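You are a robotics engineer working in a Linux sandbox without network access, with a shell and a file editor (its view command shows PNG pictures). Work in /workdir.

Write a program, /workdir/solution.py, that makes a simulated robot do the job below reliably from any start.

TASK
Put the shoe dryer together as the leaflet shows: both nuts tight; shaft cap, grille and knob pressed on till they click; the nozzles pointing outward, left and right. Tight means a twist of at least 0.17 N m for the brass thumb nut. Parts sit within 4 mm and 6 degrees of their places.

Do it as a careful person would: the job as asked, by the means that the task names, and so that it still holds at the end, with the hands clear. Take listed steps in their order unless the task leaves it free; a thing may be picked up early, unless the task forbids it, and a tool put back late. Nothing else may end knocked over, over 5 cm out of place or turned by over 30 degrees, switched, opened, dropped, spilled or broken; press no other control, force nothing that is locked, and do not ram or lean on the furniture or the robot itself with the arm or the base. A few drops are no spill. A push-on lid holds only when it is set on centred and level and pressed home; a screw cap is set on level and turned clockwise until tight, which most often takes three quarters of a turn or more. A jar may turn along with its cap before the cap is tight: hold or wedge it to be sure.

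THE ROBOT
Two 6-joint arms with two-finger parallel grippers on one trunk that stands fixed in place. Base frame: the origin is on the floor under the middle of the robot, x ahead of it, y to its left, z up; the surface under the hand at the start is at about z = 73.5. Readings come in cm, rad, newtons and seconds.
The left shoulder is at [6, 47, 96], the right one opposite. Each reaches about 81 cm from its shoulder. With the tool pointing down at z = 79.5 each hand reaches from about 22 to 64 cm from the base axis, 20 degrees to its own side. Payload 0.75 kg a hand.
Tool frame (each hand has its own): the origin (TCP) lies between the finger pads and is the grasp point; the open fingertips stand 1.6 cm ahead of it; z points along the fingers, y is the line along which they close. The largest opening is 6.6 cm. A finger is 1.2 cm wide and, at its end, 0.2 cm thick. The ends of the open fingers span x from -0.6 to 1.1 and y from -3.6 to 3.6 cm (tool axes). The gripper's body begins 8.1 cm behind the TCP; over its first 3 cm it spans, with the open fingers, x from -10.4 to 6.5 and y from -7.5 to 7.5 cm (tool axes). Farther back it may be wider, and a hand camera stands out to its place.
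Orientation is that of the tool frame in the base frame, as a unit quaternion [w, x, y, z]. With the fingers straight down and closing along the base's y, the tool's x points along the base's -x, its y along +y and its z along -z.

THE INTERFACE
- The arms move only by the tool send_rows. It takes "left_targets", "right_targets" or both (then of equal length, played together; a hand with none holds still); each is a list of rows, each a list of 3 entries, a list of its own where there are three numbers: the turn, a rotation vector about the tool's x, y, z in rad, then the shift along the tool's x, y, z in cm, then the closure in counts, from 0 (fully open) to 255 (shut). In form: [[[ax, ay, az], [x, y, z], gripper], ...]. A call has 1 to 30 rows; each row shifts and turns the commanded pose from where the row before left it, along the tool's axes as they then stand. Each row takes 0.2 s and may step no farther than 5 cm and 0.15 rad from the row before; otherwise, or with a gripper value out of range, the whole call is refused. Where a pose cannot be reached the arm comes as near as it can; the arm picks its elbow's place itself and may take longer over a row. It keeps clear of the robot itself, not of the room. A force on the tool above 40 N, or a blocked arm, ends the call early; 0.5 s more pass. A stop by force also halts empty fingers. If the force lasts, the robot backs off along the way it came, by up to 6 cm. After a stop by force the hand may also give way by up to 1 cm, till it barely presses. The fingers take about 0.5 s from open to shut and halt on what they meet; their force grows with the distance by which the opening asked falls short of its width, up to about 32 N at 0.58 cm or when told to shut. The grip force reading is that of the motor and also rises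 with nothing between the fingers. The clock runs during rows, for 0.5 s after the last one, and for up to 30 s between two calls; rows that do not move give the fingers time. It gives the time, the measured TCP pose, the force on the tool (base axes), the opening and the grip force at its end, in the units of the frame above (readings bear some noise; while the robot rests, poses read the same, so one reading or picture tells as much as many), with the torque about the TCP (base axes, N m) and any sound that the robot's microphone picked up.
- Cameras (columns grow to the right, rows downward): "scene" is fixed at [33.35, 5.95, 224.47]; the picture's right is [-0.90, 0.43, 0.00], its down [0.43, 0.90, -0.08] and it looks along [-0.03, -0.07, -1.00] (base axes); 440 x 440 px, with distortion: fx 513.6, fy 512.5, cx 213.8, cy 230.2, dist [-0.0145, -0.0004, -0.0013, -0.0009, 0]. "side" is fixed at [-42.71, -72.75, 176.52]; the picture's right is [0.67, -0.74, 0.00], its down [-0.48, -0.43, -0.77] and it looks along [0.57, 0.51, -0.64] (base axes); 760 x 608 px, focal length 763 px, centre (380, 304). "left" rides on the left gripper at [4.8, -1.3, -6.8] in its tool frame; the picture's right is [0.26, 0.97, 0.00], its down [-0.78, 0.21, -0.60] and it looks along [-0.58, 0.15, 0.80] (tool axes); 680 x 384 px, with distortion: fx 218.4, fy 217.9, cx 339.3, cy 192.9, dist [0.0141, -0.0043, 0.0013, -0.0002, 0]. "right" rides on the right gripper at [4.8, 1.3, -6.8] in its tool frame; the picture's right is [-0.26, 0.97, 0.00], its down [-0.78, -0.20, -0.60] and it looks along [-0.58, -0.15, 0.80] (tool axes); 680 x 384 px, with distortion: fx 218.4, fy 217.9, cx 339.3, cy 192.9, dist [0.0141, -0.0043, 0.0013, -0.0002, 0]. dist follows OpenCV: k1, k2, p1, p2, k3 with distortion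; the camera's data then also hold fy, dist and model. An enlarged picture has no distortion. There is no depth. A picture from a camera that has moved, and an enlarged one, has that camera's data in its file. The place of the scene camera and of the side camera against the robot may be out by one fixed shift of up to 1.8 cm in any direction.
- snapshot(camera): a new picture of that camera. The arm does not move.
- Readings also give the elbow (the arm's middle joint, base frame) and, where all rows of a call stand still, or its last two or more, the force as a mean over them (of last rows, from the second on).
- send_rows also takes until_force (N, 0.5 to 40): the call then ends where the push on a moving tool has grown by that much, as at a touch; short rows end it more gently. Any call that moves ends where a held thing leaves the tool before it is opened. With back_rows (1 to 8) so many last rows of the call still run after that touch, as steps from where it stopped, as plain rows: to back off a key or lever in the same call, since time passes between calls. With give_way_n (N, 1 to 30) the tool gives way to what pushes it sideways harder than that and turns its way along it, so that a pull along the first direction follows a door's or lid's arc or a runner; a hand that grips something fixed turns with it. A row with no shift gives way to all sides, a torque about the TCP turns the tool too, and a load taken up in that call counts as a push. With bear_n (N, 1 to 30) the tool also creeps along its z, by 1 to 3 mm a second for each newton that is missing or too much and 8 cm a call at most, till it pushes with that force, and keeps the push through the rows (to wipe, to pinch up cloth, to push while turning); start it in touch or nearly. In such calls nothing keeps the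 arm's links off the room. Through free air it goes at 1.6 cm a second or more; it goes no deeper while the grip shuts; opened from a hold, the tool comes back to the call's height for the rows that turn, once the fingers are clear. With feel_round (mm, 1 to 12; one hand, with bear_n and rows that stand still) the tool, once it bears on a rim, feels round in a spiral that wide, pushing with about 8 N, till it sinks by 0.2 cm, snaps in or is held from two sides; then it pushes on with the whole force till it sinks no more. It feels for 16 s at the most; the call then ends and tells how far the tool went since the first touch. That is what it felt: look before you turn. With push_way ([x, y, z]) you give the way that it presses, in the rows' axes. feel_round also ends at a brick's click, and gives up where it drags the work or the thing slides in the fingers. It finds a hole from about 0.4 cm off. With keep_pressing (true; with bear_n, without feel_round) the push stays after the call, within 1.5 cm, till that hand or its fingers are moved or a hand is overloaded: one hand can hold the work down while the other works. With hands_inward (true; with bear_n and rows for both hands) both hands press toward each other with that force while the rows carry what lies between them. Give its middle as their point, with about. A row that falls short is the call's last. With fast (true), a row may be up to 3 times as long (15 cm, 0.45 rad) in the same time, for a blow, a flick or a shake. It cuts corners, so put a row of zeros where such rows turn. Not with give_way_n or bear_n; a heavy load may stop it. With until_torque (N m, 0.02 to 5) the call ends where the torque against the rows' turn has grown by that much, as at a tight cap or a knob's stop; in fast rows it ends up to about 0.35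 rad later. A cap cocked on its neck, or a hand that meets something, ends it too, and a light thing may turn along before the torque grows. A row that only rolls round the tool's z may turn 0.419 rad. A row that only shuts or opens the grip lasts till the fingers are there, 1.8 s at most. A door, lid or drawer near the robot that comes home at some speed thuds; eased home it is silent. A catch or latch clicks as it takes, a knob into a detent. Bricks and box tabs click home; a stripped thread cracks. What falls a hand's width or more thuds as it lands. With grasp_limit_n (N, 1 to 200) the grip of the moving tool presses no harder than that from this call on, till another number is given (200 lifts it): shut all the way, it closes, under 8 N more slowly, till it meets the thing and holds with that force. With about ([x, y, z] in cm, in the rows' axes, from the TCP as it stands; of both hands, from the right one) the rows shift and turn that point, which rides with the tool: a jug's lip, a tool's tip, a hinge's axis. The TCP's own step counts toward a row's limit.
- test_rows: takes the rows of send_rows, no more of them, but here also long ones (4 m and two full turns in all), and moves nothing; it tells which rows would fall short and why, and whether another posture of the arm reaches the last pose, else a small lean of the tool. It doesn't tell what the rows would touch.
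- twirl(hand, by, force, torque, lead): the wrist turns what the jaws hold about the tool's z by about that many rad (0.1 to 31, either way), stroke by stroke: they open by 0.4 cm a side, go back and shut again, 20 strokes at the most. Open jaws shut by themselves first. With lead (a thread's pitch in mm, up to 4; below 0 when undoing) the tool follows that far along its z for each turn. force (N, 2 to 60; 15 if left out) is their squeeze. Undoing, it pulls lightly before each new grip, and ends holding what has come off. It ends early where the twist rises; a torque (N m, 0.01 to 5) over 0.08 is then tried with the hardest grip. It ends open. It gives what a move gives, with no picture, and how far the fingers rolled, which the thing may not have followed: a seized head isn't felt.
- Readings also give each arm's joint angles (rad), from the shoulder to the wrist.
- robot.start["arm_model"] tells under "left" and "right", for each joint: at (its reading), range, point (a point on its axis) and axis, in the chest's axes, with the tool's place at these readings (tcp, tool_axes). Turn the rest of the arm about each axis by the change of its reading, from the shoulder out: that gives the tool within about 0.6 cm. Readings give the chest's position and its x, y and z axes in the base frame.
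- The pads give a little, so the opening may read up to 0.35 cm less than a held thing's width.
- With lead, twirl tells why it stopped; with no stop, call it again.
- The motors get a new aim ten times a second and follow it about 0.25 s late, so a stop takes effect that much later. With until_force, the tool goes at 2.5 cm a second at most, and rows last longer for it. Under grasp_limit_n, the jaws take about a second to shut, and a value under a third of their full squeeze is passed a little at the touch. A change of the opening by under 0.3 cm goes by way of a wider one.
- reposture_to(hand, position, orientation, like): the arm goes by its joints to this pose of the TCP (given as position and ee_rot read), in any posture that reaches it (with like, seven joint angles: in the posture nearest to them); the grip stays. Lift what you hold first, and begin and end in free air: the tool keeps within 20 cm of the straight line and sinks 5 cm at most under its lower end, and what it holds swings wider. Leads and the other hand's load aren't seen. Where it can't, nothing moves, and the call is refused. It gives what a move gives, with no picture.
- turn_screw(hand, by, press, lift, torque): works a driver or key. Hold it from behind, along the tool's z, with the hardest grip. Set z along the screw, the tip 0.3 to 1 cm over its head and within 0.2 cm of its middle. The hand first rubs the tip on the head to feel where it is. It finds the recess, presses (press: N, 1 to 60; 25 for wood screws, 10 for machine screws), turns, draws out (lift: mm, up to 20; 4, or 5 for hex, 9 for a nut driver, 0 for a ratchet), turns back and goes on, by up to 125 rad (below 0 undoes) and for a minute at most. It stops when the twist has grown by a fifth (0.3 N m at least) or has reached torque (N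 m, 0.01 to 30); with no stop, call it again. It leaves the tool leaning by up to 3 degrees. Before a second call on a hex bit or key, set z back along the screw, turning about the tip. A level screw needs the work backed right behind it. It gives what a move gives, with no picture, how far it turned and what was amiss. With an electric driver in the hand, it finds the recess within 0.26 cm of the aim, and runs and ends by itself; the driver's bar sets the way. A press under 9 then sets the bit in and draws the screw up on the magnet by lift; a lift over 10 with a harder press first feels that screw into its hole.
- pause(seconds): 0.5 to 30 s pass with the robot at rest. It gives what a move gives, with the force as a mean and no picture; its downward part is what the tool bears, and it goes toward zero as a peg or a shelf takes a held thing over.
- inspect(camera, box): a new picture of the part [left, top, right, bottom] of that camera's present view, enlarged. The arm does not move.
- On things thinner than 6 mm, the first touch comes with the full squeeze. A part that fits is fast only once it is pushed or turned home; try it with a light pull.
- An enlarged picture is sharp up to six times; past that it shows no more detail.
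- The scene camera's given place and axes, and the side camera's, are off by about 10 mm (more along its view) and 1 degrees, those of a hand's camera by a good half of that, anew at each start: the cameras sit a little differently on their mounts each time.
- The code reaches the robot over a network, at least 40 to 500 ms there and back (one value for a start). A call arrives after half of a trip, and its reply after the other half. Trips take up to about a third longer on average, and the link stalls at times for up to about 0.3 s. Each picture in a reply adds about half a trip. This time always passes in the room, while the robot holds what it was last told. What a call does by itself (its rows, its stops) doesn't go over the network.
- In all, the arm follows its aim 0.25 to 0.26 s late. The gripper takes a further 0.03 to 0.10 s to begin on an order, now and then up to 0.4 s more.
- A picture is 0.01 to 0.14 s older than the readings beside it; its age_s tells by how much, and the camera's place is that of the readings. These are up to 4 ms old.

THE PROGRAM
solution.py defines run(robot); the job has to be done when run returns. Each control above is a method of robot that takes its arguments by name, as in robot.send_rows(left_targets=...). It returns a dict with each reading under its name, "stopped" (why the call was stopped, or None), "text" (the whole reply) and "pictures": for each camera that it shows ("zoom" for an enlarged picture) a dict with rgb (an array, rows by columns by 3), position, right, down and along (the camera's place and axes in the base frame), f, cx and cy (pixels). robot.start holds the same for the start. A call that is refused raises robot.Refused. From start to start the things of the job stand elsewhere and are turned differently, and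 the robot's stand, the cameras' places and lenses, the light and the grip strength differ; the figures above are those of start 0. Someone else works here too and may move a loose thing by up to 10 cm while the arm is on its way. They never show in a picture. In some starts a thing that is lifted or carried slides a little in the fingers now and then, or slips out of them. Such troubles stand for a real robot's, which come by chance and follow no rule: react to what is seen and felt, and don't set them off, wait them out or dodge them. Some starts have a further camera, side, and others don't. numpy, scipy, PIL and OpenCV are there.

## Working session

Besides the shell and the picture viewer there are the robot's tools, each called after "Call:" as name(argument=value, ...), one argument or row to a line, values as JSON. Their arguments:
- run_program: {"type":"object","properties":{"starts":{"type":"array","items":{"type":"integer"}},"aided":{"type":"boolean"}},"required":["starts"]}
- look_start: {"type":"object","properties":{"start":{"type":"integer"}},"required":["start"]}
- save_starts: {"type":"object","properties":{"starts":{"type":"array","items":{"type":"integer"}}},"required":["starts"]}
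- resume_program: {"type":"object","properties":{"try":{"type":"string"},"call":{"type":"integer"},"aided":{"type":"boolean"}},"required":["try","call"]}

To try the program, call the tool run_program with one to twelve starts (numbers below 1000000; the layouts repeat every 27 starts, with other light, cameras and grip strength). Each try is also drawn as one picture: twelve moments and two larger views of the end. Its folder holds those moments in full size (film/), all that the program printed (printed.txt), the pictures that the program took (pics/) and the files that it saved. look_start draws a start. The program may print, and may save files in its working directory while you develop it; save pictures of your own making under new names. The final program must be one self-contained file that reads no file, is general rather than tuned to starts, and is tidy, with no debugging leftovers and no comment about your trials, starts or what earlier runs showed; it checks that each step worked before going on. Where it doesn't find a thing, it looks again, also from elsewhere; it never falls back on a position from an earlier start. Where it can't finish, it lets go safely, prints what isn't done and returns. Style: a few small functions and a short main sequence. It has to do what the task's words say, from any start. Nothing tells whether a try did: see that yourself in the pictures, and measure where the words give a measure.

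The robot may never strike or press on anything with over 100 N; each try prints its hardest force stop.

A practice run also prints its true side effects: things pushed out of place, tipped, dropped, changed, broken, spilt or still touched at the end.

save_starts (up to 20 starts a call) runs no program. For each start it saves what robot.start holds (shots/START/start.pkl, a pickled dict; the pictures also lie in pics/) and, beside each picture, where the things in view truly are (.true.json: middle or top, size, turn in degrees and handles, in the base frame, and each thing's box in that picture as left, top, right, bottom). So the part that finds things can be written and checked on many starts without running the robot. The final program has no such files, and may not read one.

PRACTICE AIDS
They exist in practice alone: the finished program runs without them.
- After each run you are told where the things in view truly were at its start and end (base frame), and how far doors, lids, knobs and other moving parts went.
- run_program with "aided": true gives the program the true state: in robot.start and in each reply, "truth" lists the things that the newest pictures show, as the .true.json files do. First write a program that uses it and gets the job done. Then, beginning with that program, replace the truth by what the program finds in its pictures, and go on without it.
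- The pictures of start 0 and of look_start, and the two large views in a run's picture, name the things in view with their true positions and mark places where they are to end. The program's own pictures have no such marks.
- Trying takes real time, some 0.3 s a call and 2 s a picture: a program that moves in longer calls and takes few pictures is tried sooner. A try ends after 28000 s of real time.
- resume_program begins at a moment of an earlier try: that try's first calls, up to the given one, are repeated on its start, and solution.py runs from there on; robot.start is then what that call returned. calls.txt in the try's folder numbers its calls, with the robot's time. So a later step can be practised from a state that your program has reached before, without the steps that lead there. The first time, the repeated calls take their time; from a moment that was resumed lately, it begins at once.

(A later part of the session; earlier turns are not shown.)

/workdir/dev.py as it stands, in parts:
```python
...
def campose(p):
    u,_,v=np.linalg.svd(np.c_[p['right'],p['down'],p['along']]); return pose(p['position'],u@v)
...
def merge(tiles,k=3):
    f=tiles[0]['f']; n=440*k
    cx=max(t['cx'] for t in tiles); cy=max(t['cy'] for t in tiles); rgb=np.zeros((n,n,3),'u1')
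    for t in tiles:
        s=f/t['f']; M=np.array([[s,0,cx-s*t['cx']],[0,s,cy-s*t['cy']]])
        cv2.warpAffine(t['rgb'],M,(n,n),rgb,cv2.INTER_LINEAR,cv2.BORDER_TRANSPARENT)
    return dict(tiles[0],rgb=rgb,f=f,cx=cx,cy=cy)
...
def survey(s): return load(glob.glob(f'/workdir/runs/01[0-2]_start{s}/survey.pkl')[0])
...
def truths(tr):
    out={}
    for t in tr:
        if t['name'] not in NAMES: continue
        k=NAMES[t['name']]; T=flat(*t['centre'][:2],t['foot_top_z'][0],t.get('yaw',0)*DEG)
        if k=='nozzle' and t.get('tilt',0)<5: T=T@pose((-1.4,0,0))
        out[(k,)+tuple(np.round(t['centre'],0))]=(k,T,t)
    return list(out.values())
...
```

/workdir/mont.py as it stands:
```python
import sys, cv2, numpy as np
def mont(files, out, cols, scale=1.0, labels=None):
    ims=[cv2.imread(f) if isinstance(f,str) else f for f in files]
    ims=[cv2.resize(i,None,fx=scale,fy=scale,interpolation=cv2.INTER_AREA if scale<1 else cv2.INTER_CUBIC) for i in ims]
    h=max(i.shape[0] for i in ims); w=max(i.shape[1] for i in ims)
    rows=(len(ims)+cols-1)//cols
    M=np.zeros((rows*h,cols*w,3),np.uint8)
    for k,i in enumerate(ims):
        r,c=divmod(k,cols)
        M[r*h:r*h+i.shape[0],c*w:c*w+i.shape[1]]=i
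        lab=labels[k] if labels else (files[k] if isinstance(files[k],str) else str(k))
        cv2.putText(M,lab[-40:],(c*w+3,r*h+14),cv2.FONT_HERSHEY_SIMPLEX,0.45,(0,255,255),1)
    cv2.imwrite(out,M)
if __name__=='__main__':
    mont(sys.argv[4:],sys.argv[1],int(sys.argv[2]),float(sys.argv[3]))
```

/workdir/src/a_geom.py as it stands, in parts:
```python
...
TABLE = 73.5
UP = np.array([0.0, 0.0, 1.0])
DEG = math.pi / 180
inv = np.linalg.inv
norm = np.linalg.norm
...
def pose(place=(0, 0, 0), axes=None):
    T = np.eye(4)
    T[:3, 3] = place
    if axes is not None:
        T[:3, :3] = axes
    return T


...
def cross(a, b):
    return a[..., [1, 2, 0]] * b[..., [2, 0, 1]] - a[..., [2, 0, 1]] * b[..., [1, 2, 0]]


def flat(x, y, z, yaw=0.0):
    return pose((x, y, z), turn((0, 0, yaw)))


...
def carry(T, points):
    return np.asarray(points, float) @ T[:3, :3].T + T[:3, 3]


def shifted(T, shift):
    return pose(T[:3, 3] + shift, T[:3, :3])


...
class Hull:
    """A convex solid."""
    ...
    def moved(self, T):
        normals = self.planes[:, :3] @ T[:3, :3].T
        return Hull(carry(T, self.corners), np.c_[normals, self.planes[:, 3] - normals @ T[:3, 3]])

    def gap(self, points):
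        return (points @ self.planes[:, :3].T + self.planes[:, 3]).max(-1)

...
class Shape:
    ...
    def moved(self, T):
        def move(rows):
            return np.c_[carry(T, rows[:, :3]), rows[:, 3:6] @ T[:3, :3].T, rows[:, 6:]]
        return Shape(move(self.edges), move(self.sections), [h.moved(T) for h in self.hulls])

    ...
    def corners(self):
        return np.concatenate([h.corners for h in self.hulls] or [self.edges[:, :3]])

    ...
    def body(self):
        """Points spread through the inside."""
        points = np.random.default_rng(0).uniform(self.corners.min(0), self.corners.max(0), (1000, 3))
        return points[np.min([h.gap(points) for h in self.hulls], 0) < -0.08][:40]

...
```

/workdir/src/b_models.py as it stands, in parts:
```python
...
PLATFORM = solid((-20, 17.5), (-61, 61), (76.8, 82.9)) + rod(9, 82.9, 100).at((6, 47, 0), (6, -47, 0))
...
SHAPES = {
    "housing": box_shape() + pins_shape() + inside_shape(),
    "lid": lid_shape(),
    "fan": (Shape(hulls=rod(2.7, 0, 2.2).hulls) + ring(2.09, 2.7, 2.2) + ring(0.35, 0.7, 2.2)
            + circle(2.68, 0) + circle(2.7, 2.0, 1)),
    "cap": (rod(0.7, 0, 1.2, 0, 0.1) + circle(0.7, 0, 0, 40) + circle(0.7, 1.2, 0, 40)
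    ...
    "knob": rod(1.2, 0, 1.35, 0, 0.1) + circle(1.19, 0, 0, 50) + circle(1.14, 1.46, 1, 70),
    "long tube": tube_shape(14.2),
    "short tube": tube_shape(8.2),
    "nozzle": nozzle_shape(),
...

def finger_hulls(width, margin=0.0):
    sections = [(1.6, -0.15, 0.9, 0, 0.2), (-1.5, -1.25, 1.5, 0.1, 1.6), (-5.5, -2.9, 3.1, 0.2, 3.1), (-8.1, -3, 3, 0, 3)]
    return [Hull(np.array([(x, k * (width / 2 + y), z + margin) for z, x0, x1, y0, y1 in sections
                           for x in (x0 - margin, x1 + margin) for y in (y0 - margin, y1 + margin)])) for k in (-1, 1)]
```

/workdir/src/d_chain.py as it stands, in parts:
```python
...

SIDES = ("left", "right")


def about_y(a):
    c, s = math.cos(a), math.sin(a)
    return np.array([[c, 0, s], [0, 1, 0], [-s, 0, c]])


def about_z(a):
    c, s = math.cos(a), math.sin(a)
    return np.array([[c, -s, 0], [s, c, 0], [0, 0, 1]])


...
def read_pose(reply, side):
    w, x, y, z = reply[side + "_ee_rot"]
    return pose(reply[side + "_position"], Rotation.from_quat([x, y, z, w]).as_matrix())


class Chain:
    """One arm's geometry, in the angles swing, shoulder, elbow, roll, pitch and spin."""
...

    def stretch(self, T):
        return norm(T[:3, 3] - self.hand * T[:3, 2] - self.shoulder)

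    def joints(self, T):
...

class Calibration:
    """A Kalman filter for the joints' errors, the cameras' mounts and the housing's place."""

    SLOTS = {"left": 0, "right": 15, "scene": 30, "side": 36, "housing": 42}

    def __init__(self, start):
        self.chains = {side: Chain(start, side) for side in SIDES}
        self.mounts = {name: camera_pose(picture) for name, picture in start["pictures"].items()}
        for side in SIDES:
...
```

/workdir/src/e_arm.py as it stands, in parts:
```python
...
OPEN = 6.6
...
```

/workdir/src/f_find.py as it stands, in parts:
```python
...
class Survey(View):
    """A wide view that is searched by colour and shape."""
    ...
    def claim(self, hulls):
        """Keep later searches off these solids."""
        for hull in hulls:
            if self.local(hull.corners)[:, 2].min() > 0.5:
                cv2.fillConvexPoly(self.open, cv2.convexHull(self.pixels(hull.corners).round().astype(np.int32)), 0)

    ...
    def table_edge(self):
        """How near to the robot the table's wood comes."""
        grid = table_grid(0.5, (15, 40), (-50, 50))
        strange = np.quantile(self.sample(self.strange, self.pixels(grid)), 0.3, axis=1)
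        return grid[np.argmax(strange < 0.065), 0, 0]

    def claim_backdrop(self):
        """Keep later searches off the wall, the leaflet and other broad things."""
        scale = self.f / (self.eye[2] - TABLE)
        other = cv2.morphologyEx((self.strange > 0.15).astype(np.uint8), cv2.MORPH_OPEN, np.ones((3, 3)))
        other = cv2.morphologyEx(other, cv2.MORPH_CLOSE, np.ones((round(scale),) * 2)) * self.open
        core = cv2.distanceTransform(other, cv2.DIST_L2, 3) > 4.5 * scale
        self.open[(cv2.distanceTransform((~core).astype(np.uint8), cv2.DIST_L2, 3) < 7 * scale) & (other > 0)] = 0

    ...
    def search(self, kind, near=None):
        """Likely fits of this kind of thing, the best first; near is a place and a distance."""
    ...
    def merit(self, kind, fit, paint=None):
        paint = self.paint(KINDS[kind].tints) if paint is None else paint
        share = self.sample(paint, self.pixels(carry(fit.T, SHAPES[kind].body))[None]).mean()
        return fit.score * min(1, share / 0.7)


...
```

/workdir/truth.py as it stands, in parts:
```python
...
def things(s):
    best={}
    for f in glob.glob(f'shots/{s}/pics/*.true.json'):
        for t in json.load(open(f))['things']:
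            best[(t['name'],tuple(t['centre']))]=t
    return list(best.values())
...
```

```bash
cd /workdir && export OMP_NUM_THREADS=1 && tail -1 t16a.log && python - <<'E'
from dev import *
d=survey(19); m=d['start']['arm_model']['left']
for k in m: print(k,np.array(m[k]).round(3).tolist())
print([k for k in d['start']])
c=Chain(d['start'],'left'); print(c.bend,c.upper,c.lower,c.hand, c.joints(read_pose(d['start'],'left')), d['start']['left_joint angles'])
h=ConvexHull(SHAPES['nozzle'].corners); com=SHAPES['nozzle'].body.mean(0); print(com)
areas=[(norm(np.cross(h.points[s[1]]-h.points[s[0]],h.points[s[2]]-h.points[s[0]]))/2,e) for s,e in zip(h.simplices,h.equations)]
for a,e in sorted(areas,key=lambda x:-x[0])[:14]: print(round(a,2),e,round(math.acos(-e[2])/DEG))
E
```

```text
26 19s 26.5 |housi 51 (0) |lid 54 (10) |long  75 74 (37) |nozzl 78 74 70 67 (2) |short 65 59 (25) |filte 71 65 (19) |pot 74 70 (25) |fan 81 (7) |grill 65 (16) |nut 79 72 (57) |knob 72 (42) |cap 71 (31) |rack 39 (7)
at [0.885, 0.188, 0.0, 1.472, 0.001, 1.493, 0.883]
range [[-3.054, 3.054], [-1.815, 1.222], [0.0, 0.0], [0.035, 3.107], [-3.054, 3.054], [-1.833, 2.199], [-3.054, 3.054]]
point [[6.0, 47.0, -4.8], [6.0, 47.0, 0.0], [6.0, 47.0, 0.0], [13.25, 38.14, 28.36], [25.86, 22.72, 26.59], [32.17, 15.01, 25.7], [32.08, 15.1, 15.22]]
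axis [[0.0, 0.0, -1.0], [0.774, 0.633, 0.0], [0.0, 0.0, 0.0], [0.774, 0.633, 0.0], [-0.631, 0.771, 0.089], [0.774, 0.633, -0.001], [0.008, -0.008, 1.0]]Traceback (most recent call last):
  File "<stdin>", line 3, in <module>
numpy._core._exceptions._UFuncOutputCastingError: Cannot cast ufunc 'multiply' output from dtype('float64') to dtype('bool') with casting rule 'same_kind'
```

```bash
cd /workdir && export OMP_NUM_THREADS=1 && python - <<'E'
from dev import *
d=survey(19)
print([k for k in d['start']])
c=Chain(d['start'],'left'); print(c.bend,c.upper,c.lower,c.hand, c.joints(read_pose(d['start'],'left')), d['start']['left_joint angles'])
h=ConvexHull(SHAPES['nozzle'].corners); com=SHAPES['nozzle'].body.mean(0); print(com)
areas=[(norm(np.cross(h.points[s[1]]-h.points[s[0]],h.points[s[2]]-h.points[s[0]]))/2,e) for s,e in zip(h.simplices,h.equations)]
for a,e in sorted(areas,key=lambda x:-x[0])[:14]: print(round(a,2),e,round(math.acos(-e[2])/DEG))
for s in (1,9,13,16,19,25,26):
    d=survey(s); m=merge(d['tiles']); V=Survey(m,campose(m),PLATFORM.hulls)
    c=[np.array(t['centre']) for k,T,t in truths(d['truth']) if t.get('tilt')==102][0]
    f=V.search('nozzle',(c,6))[0]; print(s,f.score,-f.T[2,:3],f.T[2,3]-TABLE)
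E
```

```text
['stopped', 'text', 'clock', 'left_position', 'left_ee_rot', 'left_contact_force', 'left_moment', 'left_grip_width', 'left_grasp_force', 'left_joint angles', 'left_elbow', 'right_position', 'right_ee_rot', 'right_contact_force', 'right_moment', 'right_grip_width', 'right_grasp_force', 'right_joint angles', 'right_elbow', 'chest position', 'chest axes', 'truth', 'pictures', 'arm_model']
0.1960508445458028 30.583520072091112 30.000648326327887 19.981363817317376 [-0.89  0.19  1.47  0.    1.49 -0.88] [0.885, 0.187, 0.0, 1.471, 0.002, 1.494, 0.883]
[1.15 0.05 3.73]
3.65 [ 0.17 -0.99  0.   -1.72] 90
3.65 [ 0.17  0.99  0.   -1.72] 90
2.45 [ 0.73 -0.58 -0.36 -1.57] 69
2.45 [ 0.73  0.58 -0.36 -1.57] 69
2.4 [ 0.87 -0.2  -0.45 -1.5 ] 63
2.4 [ 0.87  0.2  -0.45 -1.5 ] 63
2.32 [ 0.43 -0.89 -0.17 -1.65] 80
2.32 [ 0.43  0.89 -0.17 -1.65] 80
2.18 [ 0.17  0.98 -0.   -1.72] 90
2.18 [ 0.17 -0.98 -0.   -1.72] 90
1.59 [ 0.87 -0.19 -0.45 -1.5 ] 63
1.59 [ 0.87  0.19 -0.45 -1.5 ] 63
1.57 [ 0.38  0.91 -0.13 -1.68] 82
1.57 [ 0.38 -0.91 -0.13 -1.68] 82
1 0.5241419336469471 [0.12 0.97 0.2 ] 2.8295042630875287
9 0.49731849525959293 [-0.01 -0.99  0.13] 2.419319122590352
13 0.6362240864296537 [0.15 0.95 0.27] 3.0802427328394373
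16 0.5577369812304622 [ 0.09 -0.97  0.24] 2.961739781831753
19 0.5799279077437459 [0.09 0.98 0.19] 2.748283140056486
25 0.5041453235740305 [0.13 0.98 0.13] 2.6348548281969073
26 0.6796395467889647 [ 0.01 -0.98  0.22] 2.7757973184764637
```

```bash
cd /workdir && export OMP_NUM_THREADS=1 && python - <<'E'
t=open('src/d_chain.py').read()
a=t.index('    def stretch(self, T):'); b=t.index('class Calibration')
t=t[:a]+'''    def wrist(self, T):
        """Where the wrist is from the shoulder; like joints, it takes one pose or many."""
        return T[..., :3, 3] - self.hand * T[..., :3, 2] - self.shoulder

    def joints(self, T):
        x, y, z = np.moveaxis(self.wrist(T), -1, 0)
        square = x * x + y * y + z * z - self.upper ** 2 - self.lower ** 2
        knee = np.arccos(np.clip(square / (2 * self.upper * self.lower), -1, 1))
        lift = np.arctan2(self.lower * np.sin(knee), self.upper + self.lower * np.cos(knee))
        swing, upper = np.arctan2(y, x), np.arctan2(np.hypot(x, y), z) - lift
        c, s, down, out = np.cos(swing), np.sin(swing), np.cos(upper + knee), np.sin(upper + knee)
        forearm = np.stack([c * down, s * down, -out, -s, c, 0 * c, c * out, s * out, down], -1)
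        M = forearm.reshape(*np.shape(c), 3, 3) @ T[..., :3, :3]
        return np.stack([swing, upper - self.bend, knee + self.bend, np.arctan2(M[..., 1, 2], M[..., 0, 2]),
                         np.arccos(np.clip(M[..., 2, 2], -1, 1)), np.arctan2(M[..., 2, 1], -M[..., 2, 0])], -1)

    def strain(self, T):
        """How awkward a pose is for the arm: infinite where it is out of reach."""
        q, far = self.joints(T), norm(self.wrist(T), axis=-1)
        room = np.minimum(q - JOINTS_LOW, JOINTS_HIGH - q).min(-1)
        cost = 0.6 * np.maximum(far - 57, 0) + 6 * np.maximum(0.3 - room, 0) + 0.1 * np.maximum(25 - far, 0)
        return np.where((room > 0) & (far < REACH), cost, np.inf)


'''+t[b:]
t=t.replace('''SIDES = ("left", "right")
''','''SIDES = ("left", "right")
REACH = 59.7
JOINTS_LOW = np.array([-1.9, -1.2, 0, -1.75, 0.2, -2.9])
JOINTS_HIGH = np.array([1.9, 1.16, 2.85, 1.75, 2.08, 2.9])
''')
open('src/d_chain.py','w').write(t)

t=open('src/b_models.py').read()
a=t.index('def finger_hulls')
t=t[:a]+'''FINGER = np.array([(1.6, -0.15, 0.9, 0, 0.2), (-1.5, -1.25, 1.5, 0.1, 1.6),
                   (-5.5, -2.9, 3.1, 0.2, 3.1), (-8.1, -3, 3, 0.2, 3.1)])
PALM = [((-3, 3), (-8.2, 8.2), (-11, -8)), ((-11, -3), (-2.9, 2.9), (-14.5, -9.6)),
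        ((3, 6.7), (-2.7, 2.7), (-11, -6.5)), ((-3.8, 3.8), (-3.8, 3.8), (-24, -11))]


def finger_hulls(width, margin=0.0):
    return [Hull(np.array([(x, k * (width / 2 + y), z + margin) for z, x0, x1, y0, y1 in FINGER
                           for x in (x0 - margin, x1 + margin) for y in (y0 - margin, y1 + margin)])) for k in (-1, 1)]


@functools.cache
def hand_points(width):
    """Points on the skin of the hand, in the tool frame; the fingers come first."""
    points = []
    for z in (1.6, 1.1, 0.5, -0.2, -1, -2, -3.2, -4.5, -6):
        x0, x1, y0, y1 = (np.interp(-z, -FINGER[:, 0], column) for column in FINGER.T[1:])
        points += [(x, k * (width / 2 + y), z) for x in np.linspace(x0, x1, 3) for y in (y0, y1) for k in (-1, 1)]
    for spans in PALM:
        grid = itertools.product(*[np.linspace(a, b, 2 + int((b - a) / 2.8)) for a, b in spans])
        points += [p for p in grid if any(v in span for v, span in zip(p, spans))]
    return np.array(points)
'''
open('src/b_models.py','w').write(t)
E
cat > src/g_plan.py <<'E'


# ---------------------------------------------------------------- planning grips

Grip = collections.namedtuple("Grip", "width heights depth floor")
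GRIPS = {  # what is pinched: its width, the heights to pinch at, how far out on the pads, the tips' lowest height
    "fan": Grip(5.4, [1.0], 0.9, 0.2),
    "cap": Grip(1.4, [0.75], 1.15, 0.25),
    "filter": Grip(0.8, [4.1], 0.8, 3.0),
    "pot": Grip(4.0, [2.9], 0.6, 1.5),
    "lid": Grip(5.1, [0.2], 1.45, 0.0),
    "nut": Grip(2.38, [0.5], 1.3, 0.15),
    "grille": Grip(5.6, [0.75], 1.25, 0.38),
    "knob": Grip(2.4, [0.8], 1.1, 0.25),
    "long tube": Grip(3.4, [10.3, 8.0, 5.0], 0.4, 1.0),
    "short tube": Grip(3.4, [4.6, 2.6], 0.4, 0.8),
    "nozzle": Grip(3.44, [1.5], 0.7, 0.25),
}
PAD_MIDDLE = 0.38
DOWNWARD = about_y(math.pi)


class Thing:
    """A thing on the bench; base is what it has been fitted on."""

    def __init__(self, kind, T):
        self.kind, self.shape, self.T, self.base = kind, SHAPES[kind], T, None

    def hulls(self, T=None):
        return [hull.moved(self.T if T is None else T) for hull in self.shape.hulls]

    def middle(self):
        return carry(self.T, self.shape.middle)


class Terrain:
    """A height map of the bench, widened by growing margins."""

    CELL, LOW, SIZE = 0.2, np.array([-4, -95]), np.array([520, 950])
    MARGINS = (0, 0.2, 0.4, 0.8, 1.2, 1.8, 2.6, 3.6)

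    def __init__(self, ground, hulls):
        top = ground.copy()
        for hull in hulls:
            (i0, j0), (i1, j1) = self.cells(hull.corners.min(0)), self.cells(hull.corners.max(0)) + 1
            xy = self.LOW + self.CELL * (np.stack(np.mgrid[i0:i1, j0:j1], -1) + 0.5)
            planes = hull.planes[hull.planes[:, 2] > 0.05]
            roof = (-(xy @ planes[:, :2].T + planes[:, 3] - 0.1 * norm(planes[:, :2], axis=1)) / planes[:, 2]).min(-1)
            covered = np.zeros(roof.shape, np.uint8)
            cv2.fillConvexPoly(covered, cv2.convexHull((self.cells(hull.corners) - (i0, j0))[:, ::-1].astype(np.int32)), 1)
            np.maximum(top[i0:i1, j0:j1], np.minimum(roof, hull.corners[:, 2].max()) * covered, out=top[i0:i1, j0:j1])
        self.levels = [top]
        for k in range(1, round(self.MARGINS[-1] / self.CELL) + 1):
            top = cv2.dilate(top, cv2.getStructuringElement(cv2.MORPH_CROSS if k % 2 else cv2.MORPH_RECT, (3, 3)))
            if round(k * self.CELL, 1) in self.MARGINS:
                self.levels.append(top)

    @classmethod
    def cells(cls, points):
        return np.clip(((points[..., :2] - cls.LOW) / cls.CELL).astype(int), 0, cls.SIZE - 1)

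    def clearance(self, points):
        """The level room round each set of points; below zero where one lies in something."""
        index, z = self.cells(points) @ (self.SIZE[1], 1), points[..., 2]
        room = np.full(points.shape[:-2], -1.0)
        for margin, level in zip(self.MARGINS, self.levels):
            room[(z > level.take(index)).all(-1)] = margin
        return room


def carry_all(poses, points):
    return points @ np.swapaxes(poses[..., :3, :3], -1, -2) + poses[..., None, :3, 3]


def opening(kind, slack=1.8):
    return min(OPEN, GRIPS[kind].width + slack)


def pinch(grip, place, yaw, lean):
    """The tool's pose whose pads meet at place, leaning about the line along which they close."""
    T = pose(place, about_z(yaw) @ about_y(lean) @ DOWNWARD) @ pose((-PAD_MIDDLE, 0, -grip.depth))
    return shifted(T, UP * max(0, grip.floor - carry(T, hand_points(grip.width)[:12])[:, 2].min()))


@functools.cache
def grips_of(kind):
    """Tool poses in the thing's frame: one row for each way to hold it, one column for each
    turn of the thing that makes no difference."""
    grip, shape = GRIPS[kind], SHAPES[kind]
    leans = np.array([0, 7, 15, 22, 30, 37, 44, 50, 57, 65, 75, 90]) * DEG
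    places, yaws, turns = [(0, 0, z) for z in grip.heights], [0], range(0, 360, 12)
    if kind == "nozzle":
        yaws, turns = np.arange(0, 360, 15) * DEG, [0]
    elif kind == "filter":
        turns = [0, 180]
    elif kind == "lid":
        places, yaws, turns = [(0, k * 4.93, grip.heights[0]) for k in (-1, 1)], [0, math.pi], [0]
    grips = [pinch(grip, *way) for way in itertools.product(places, yaws, np.r_[leans, -leans[1:]])]
    skin = np.r_[hand_points(opening(kind))[:48], hand_points(grip.width + 0.3)[48:]]
    if kind != "lid":
        grips = [G for G in grips if min(hull.gap(carry(G, skin)).min() for hull in shape.hulls) > 0.15]
    return np.array([[flat(0, 0, 0, a * DEG) @ G for a in turns] for G in grips])


def backed(T, distance):
    return T @ pose((0, 0, -distance))


def efforts(chain, tools, terrain, width):
    """What it costs to go to these tool poses; infinite where they are out of reach or blocked."""
    cost = chain.strain(tools) + 2.5 * (1 + tools[..., 2, 2]) ** 0.5
    cost += 0.5 * chain.strain(tools + pose(3 * UP) - np.eye(4)).clip(0, 9)
    if terrain is not None:
        some = np.isfinite(cost)
        points = carry_all(tools[some], hand_points(width))
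        points[:, 24:, 2] -= 0.4
        room = terrain.clearance(points)
        cost[some] += np.where(room < 0.2, np.inf, 1.5 / (room + 0.1).clip(0.1))
    return cost


def best_turns(chain, kind, T, terrain, slack=1.8):
    """For each grip of a thing at T: its least cost and the tool's pose for that."""
    tools = T @ grips_of(kind)
    cost = efforts(chain, tools, terrain, opening(kind, slack))
    return cost.min(1), tools[np.arange(len(tools)), cost.argmin(1)]
E
cat > t18.py <<'E'
from dev import *
for k in GRIPS: t0=time.time(); print(k,grips_of(k).shape,round(time.time()-t0,2))
print(len(hand_points(3.0)))
import dev
for s in range(27):
    d=survey(s); m=merge(d['tiles']); tr=truths(d['truth']); cal=Calibration(d['start'])
    V=Survey(m,campose(m),PLATFORM.hulls); V.edge=V.table_edge(); things=[]
    for kind in KINDS:
        fits=V.search(kind)
        for n in range(KINDS[kind].count):
            paint=V.paint(KINDS[kind].tints); f=max(fits,key=lambda f:V.merit(kind,f,paint)*(1-.004*norm(f.T[:2,3]-(45,0))))
            things.append(Thing(kind,f.T)); V.claim(things[-1].hulls()); V.blockers+=things[-1].hulls()
        if kind=='lid': V.claim_backdrop()
    fix=[T for k,T,t in tr if k=='housing'][0]@inv(things[0].T)
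    pickle.dump([(t.kind,fix@t.T) for t in things]+[('fix',fix)],open(f'v/things{s}.pkl','wb'))
    for t in things: t.T=fix@t.T
    txt=''
    for t in things:
        if t.kind not in GRIPS: continue
        ter=Terrain(np.full(Terrain.SIZE,TABLE-.1,'f4'),PLATFORM.hulls+[h for o in things if o is not t for h in o.hulls()])
        c=[best_turns(cal.chains[a],t.kind,t.T,ter)[0].min() for a in SIDES]
        if min(c)>4: txt+=f' {t.kind}({t.T[0,3]:.0f},{t.T[1,3]:.0f}):{c[0]:.1f}/{c[1]:.1f}'
    print(s,txt,flush=True)
E
time python t18.py
```

```text
fan (23, 30, 4, 4) 0.05
cap (23, 30, 4, 4) 0.05
filter (23, 2, 4, 4) 0.01
pot (23, 30, 4, 4) 0.05
lid (92, 1, 4, 4) 0.01
nut (23, 30, 4, 4) 0.05
grille (23, 30, 4, 4) 0.05
knob (23, 30, 4, 4) 0.06
long tube (60, 30, 4, 4) 0.17
short tube (46, 30, 4, 4) 0.12
nozzle (290, 1, 4, 4) 0.37
332
0  nozzle(43,-23):inf/inf nozzle(34,-23):inf/6.0
1  nozzle(47,-39):inf/inf
2  nozzle(46,-12):inf/inf fan(58,2):inf/inf
3  nozzle(51,-19):inf/inf nozzle(50,-30):inf/inf
4 
5  nozzle(56,-41):inf/inf nozzle(43,-43):inf/5.1 nut(30,-32):inf/inf cap(59,5):inf/inf
6  nozzle(36,-16):inf/5.2 nozzle(43,-22):inf/inf short tube(56,1):5.6/9.5 nut(56,7):inf/inf
7  nozzle(72,-17):inf/inf nozzle(43,-35):inf/inf short tube(59,0):4.6/5.1
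8  nozzle(52,-22):inf/inf nozzle(51,-28):inf/inf nozzle(49,-38):inf/inf pot(57,7):5.3/inf
9  nozzle(45,-34):inf/inf nozzle(58,-41):inf/4.1
10  nozzle(53,-23):inf/inf short tube(72,-16):inf/inf knob(61,-8):inf/inf
11  nozzle(42,-27):inf/inf knob(66,-28):inf/4.1 cap(63,-5):inf/inf
12  nozzle(47,-19):inf/inf fan(62,4):inf/inf nut(63,-8):inf/inf
13  nozzle(32,-35):inf/inf nozzle(35,-33):inf/inf short tube(55,2):7.2/inf cap(55,-11):inf/5.6
14  pot(61,-10):inf/7.7 knob(65,-35):inf/inf
15  nut(61,-20):inf/6.2
16  long tube(72,-7):inf/inf
17  nozzle(40,-38):inf/inf nut(55,-7):inf/inf nut(56,3):inf/inf
18  nozzle(47,-35):inf/inf short tube(74,-22):inf/4.3
19  nozzle(39,-19):inf/inf nozzle(38,-26):inf/inf nozzle(51,-21):inf/4.3 nut(57,-3):inf/inf
20  nozzle(63,-22):inf/5.5 nozzle(40,-46):inf/5.4 nut(56,-1):inf/inf knob(58,-35):inf/4.8
21  nozzle(48,-28):inf/inf
22 
23  nozzle(44,-20):inf/inf nut(59,4):8.8/inf knob(56,-6):inf/8.1
24  nozzle(48,-40):inf/inf nozzle(49,-33):inf/inf
25  nozzle(68,-42):inf/inf short tube(72,-24):inf/5.0
26  nozzle(49,-33):inf/inf
real	6m55.193s
user	6m49.515s
sys	0m8.044s
```

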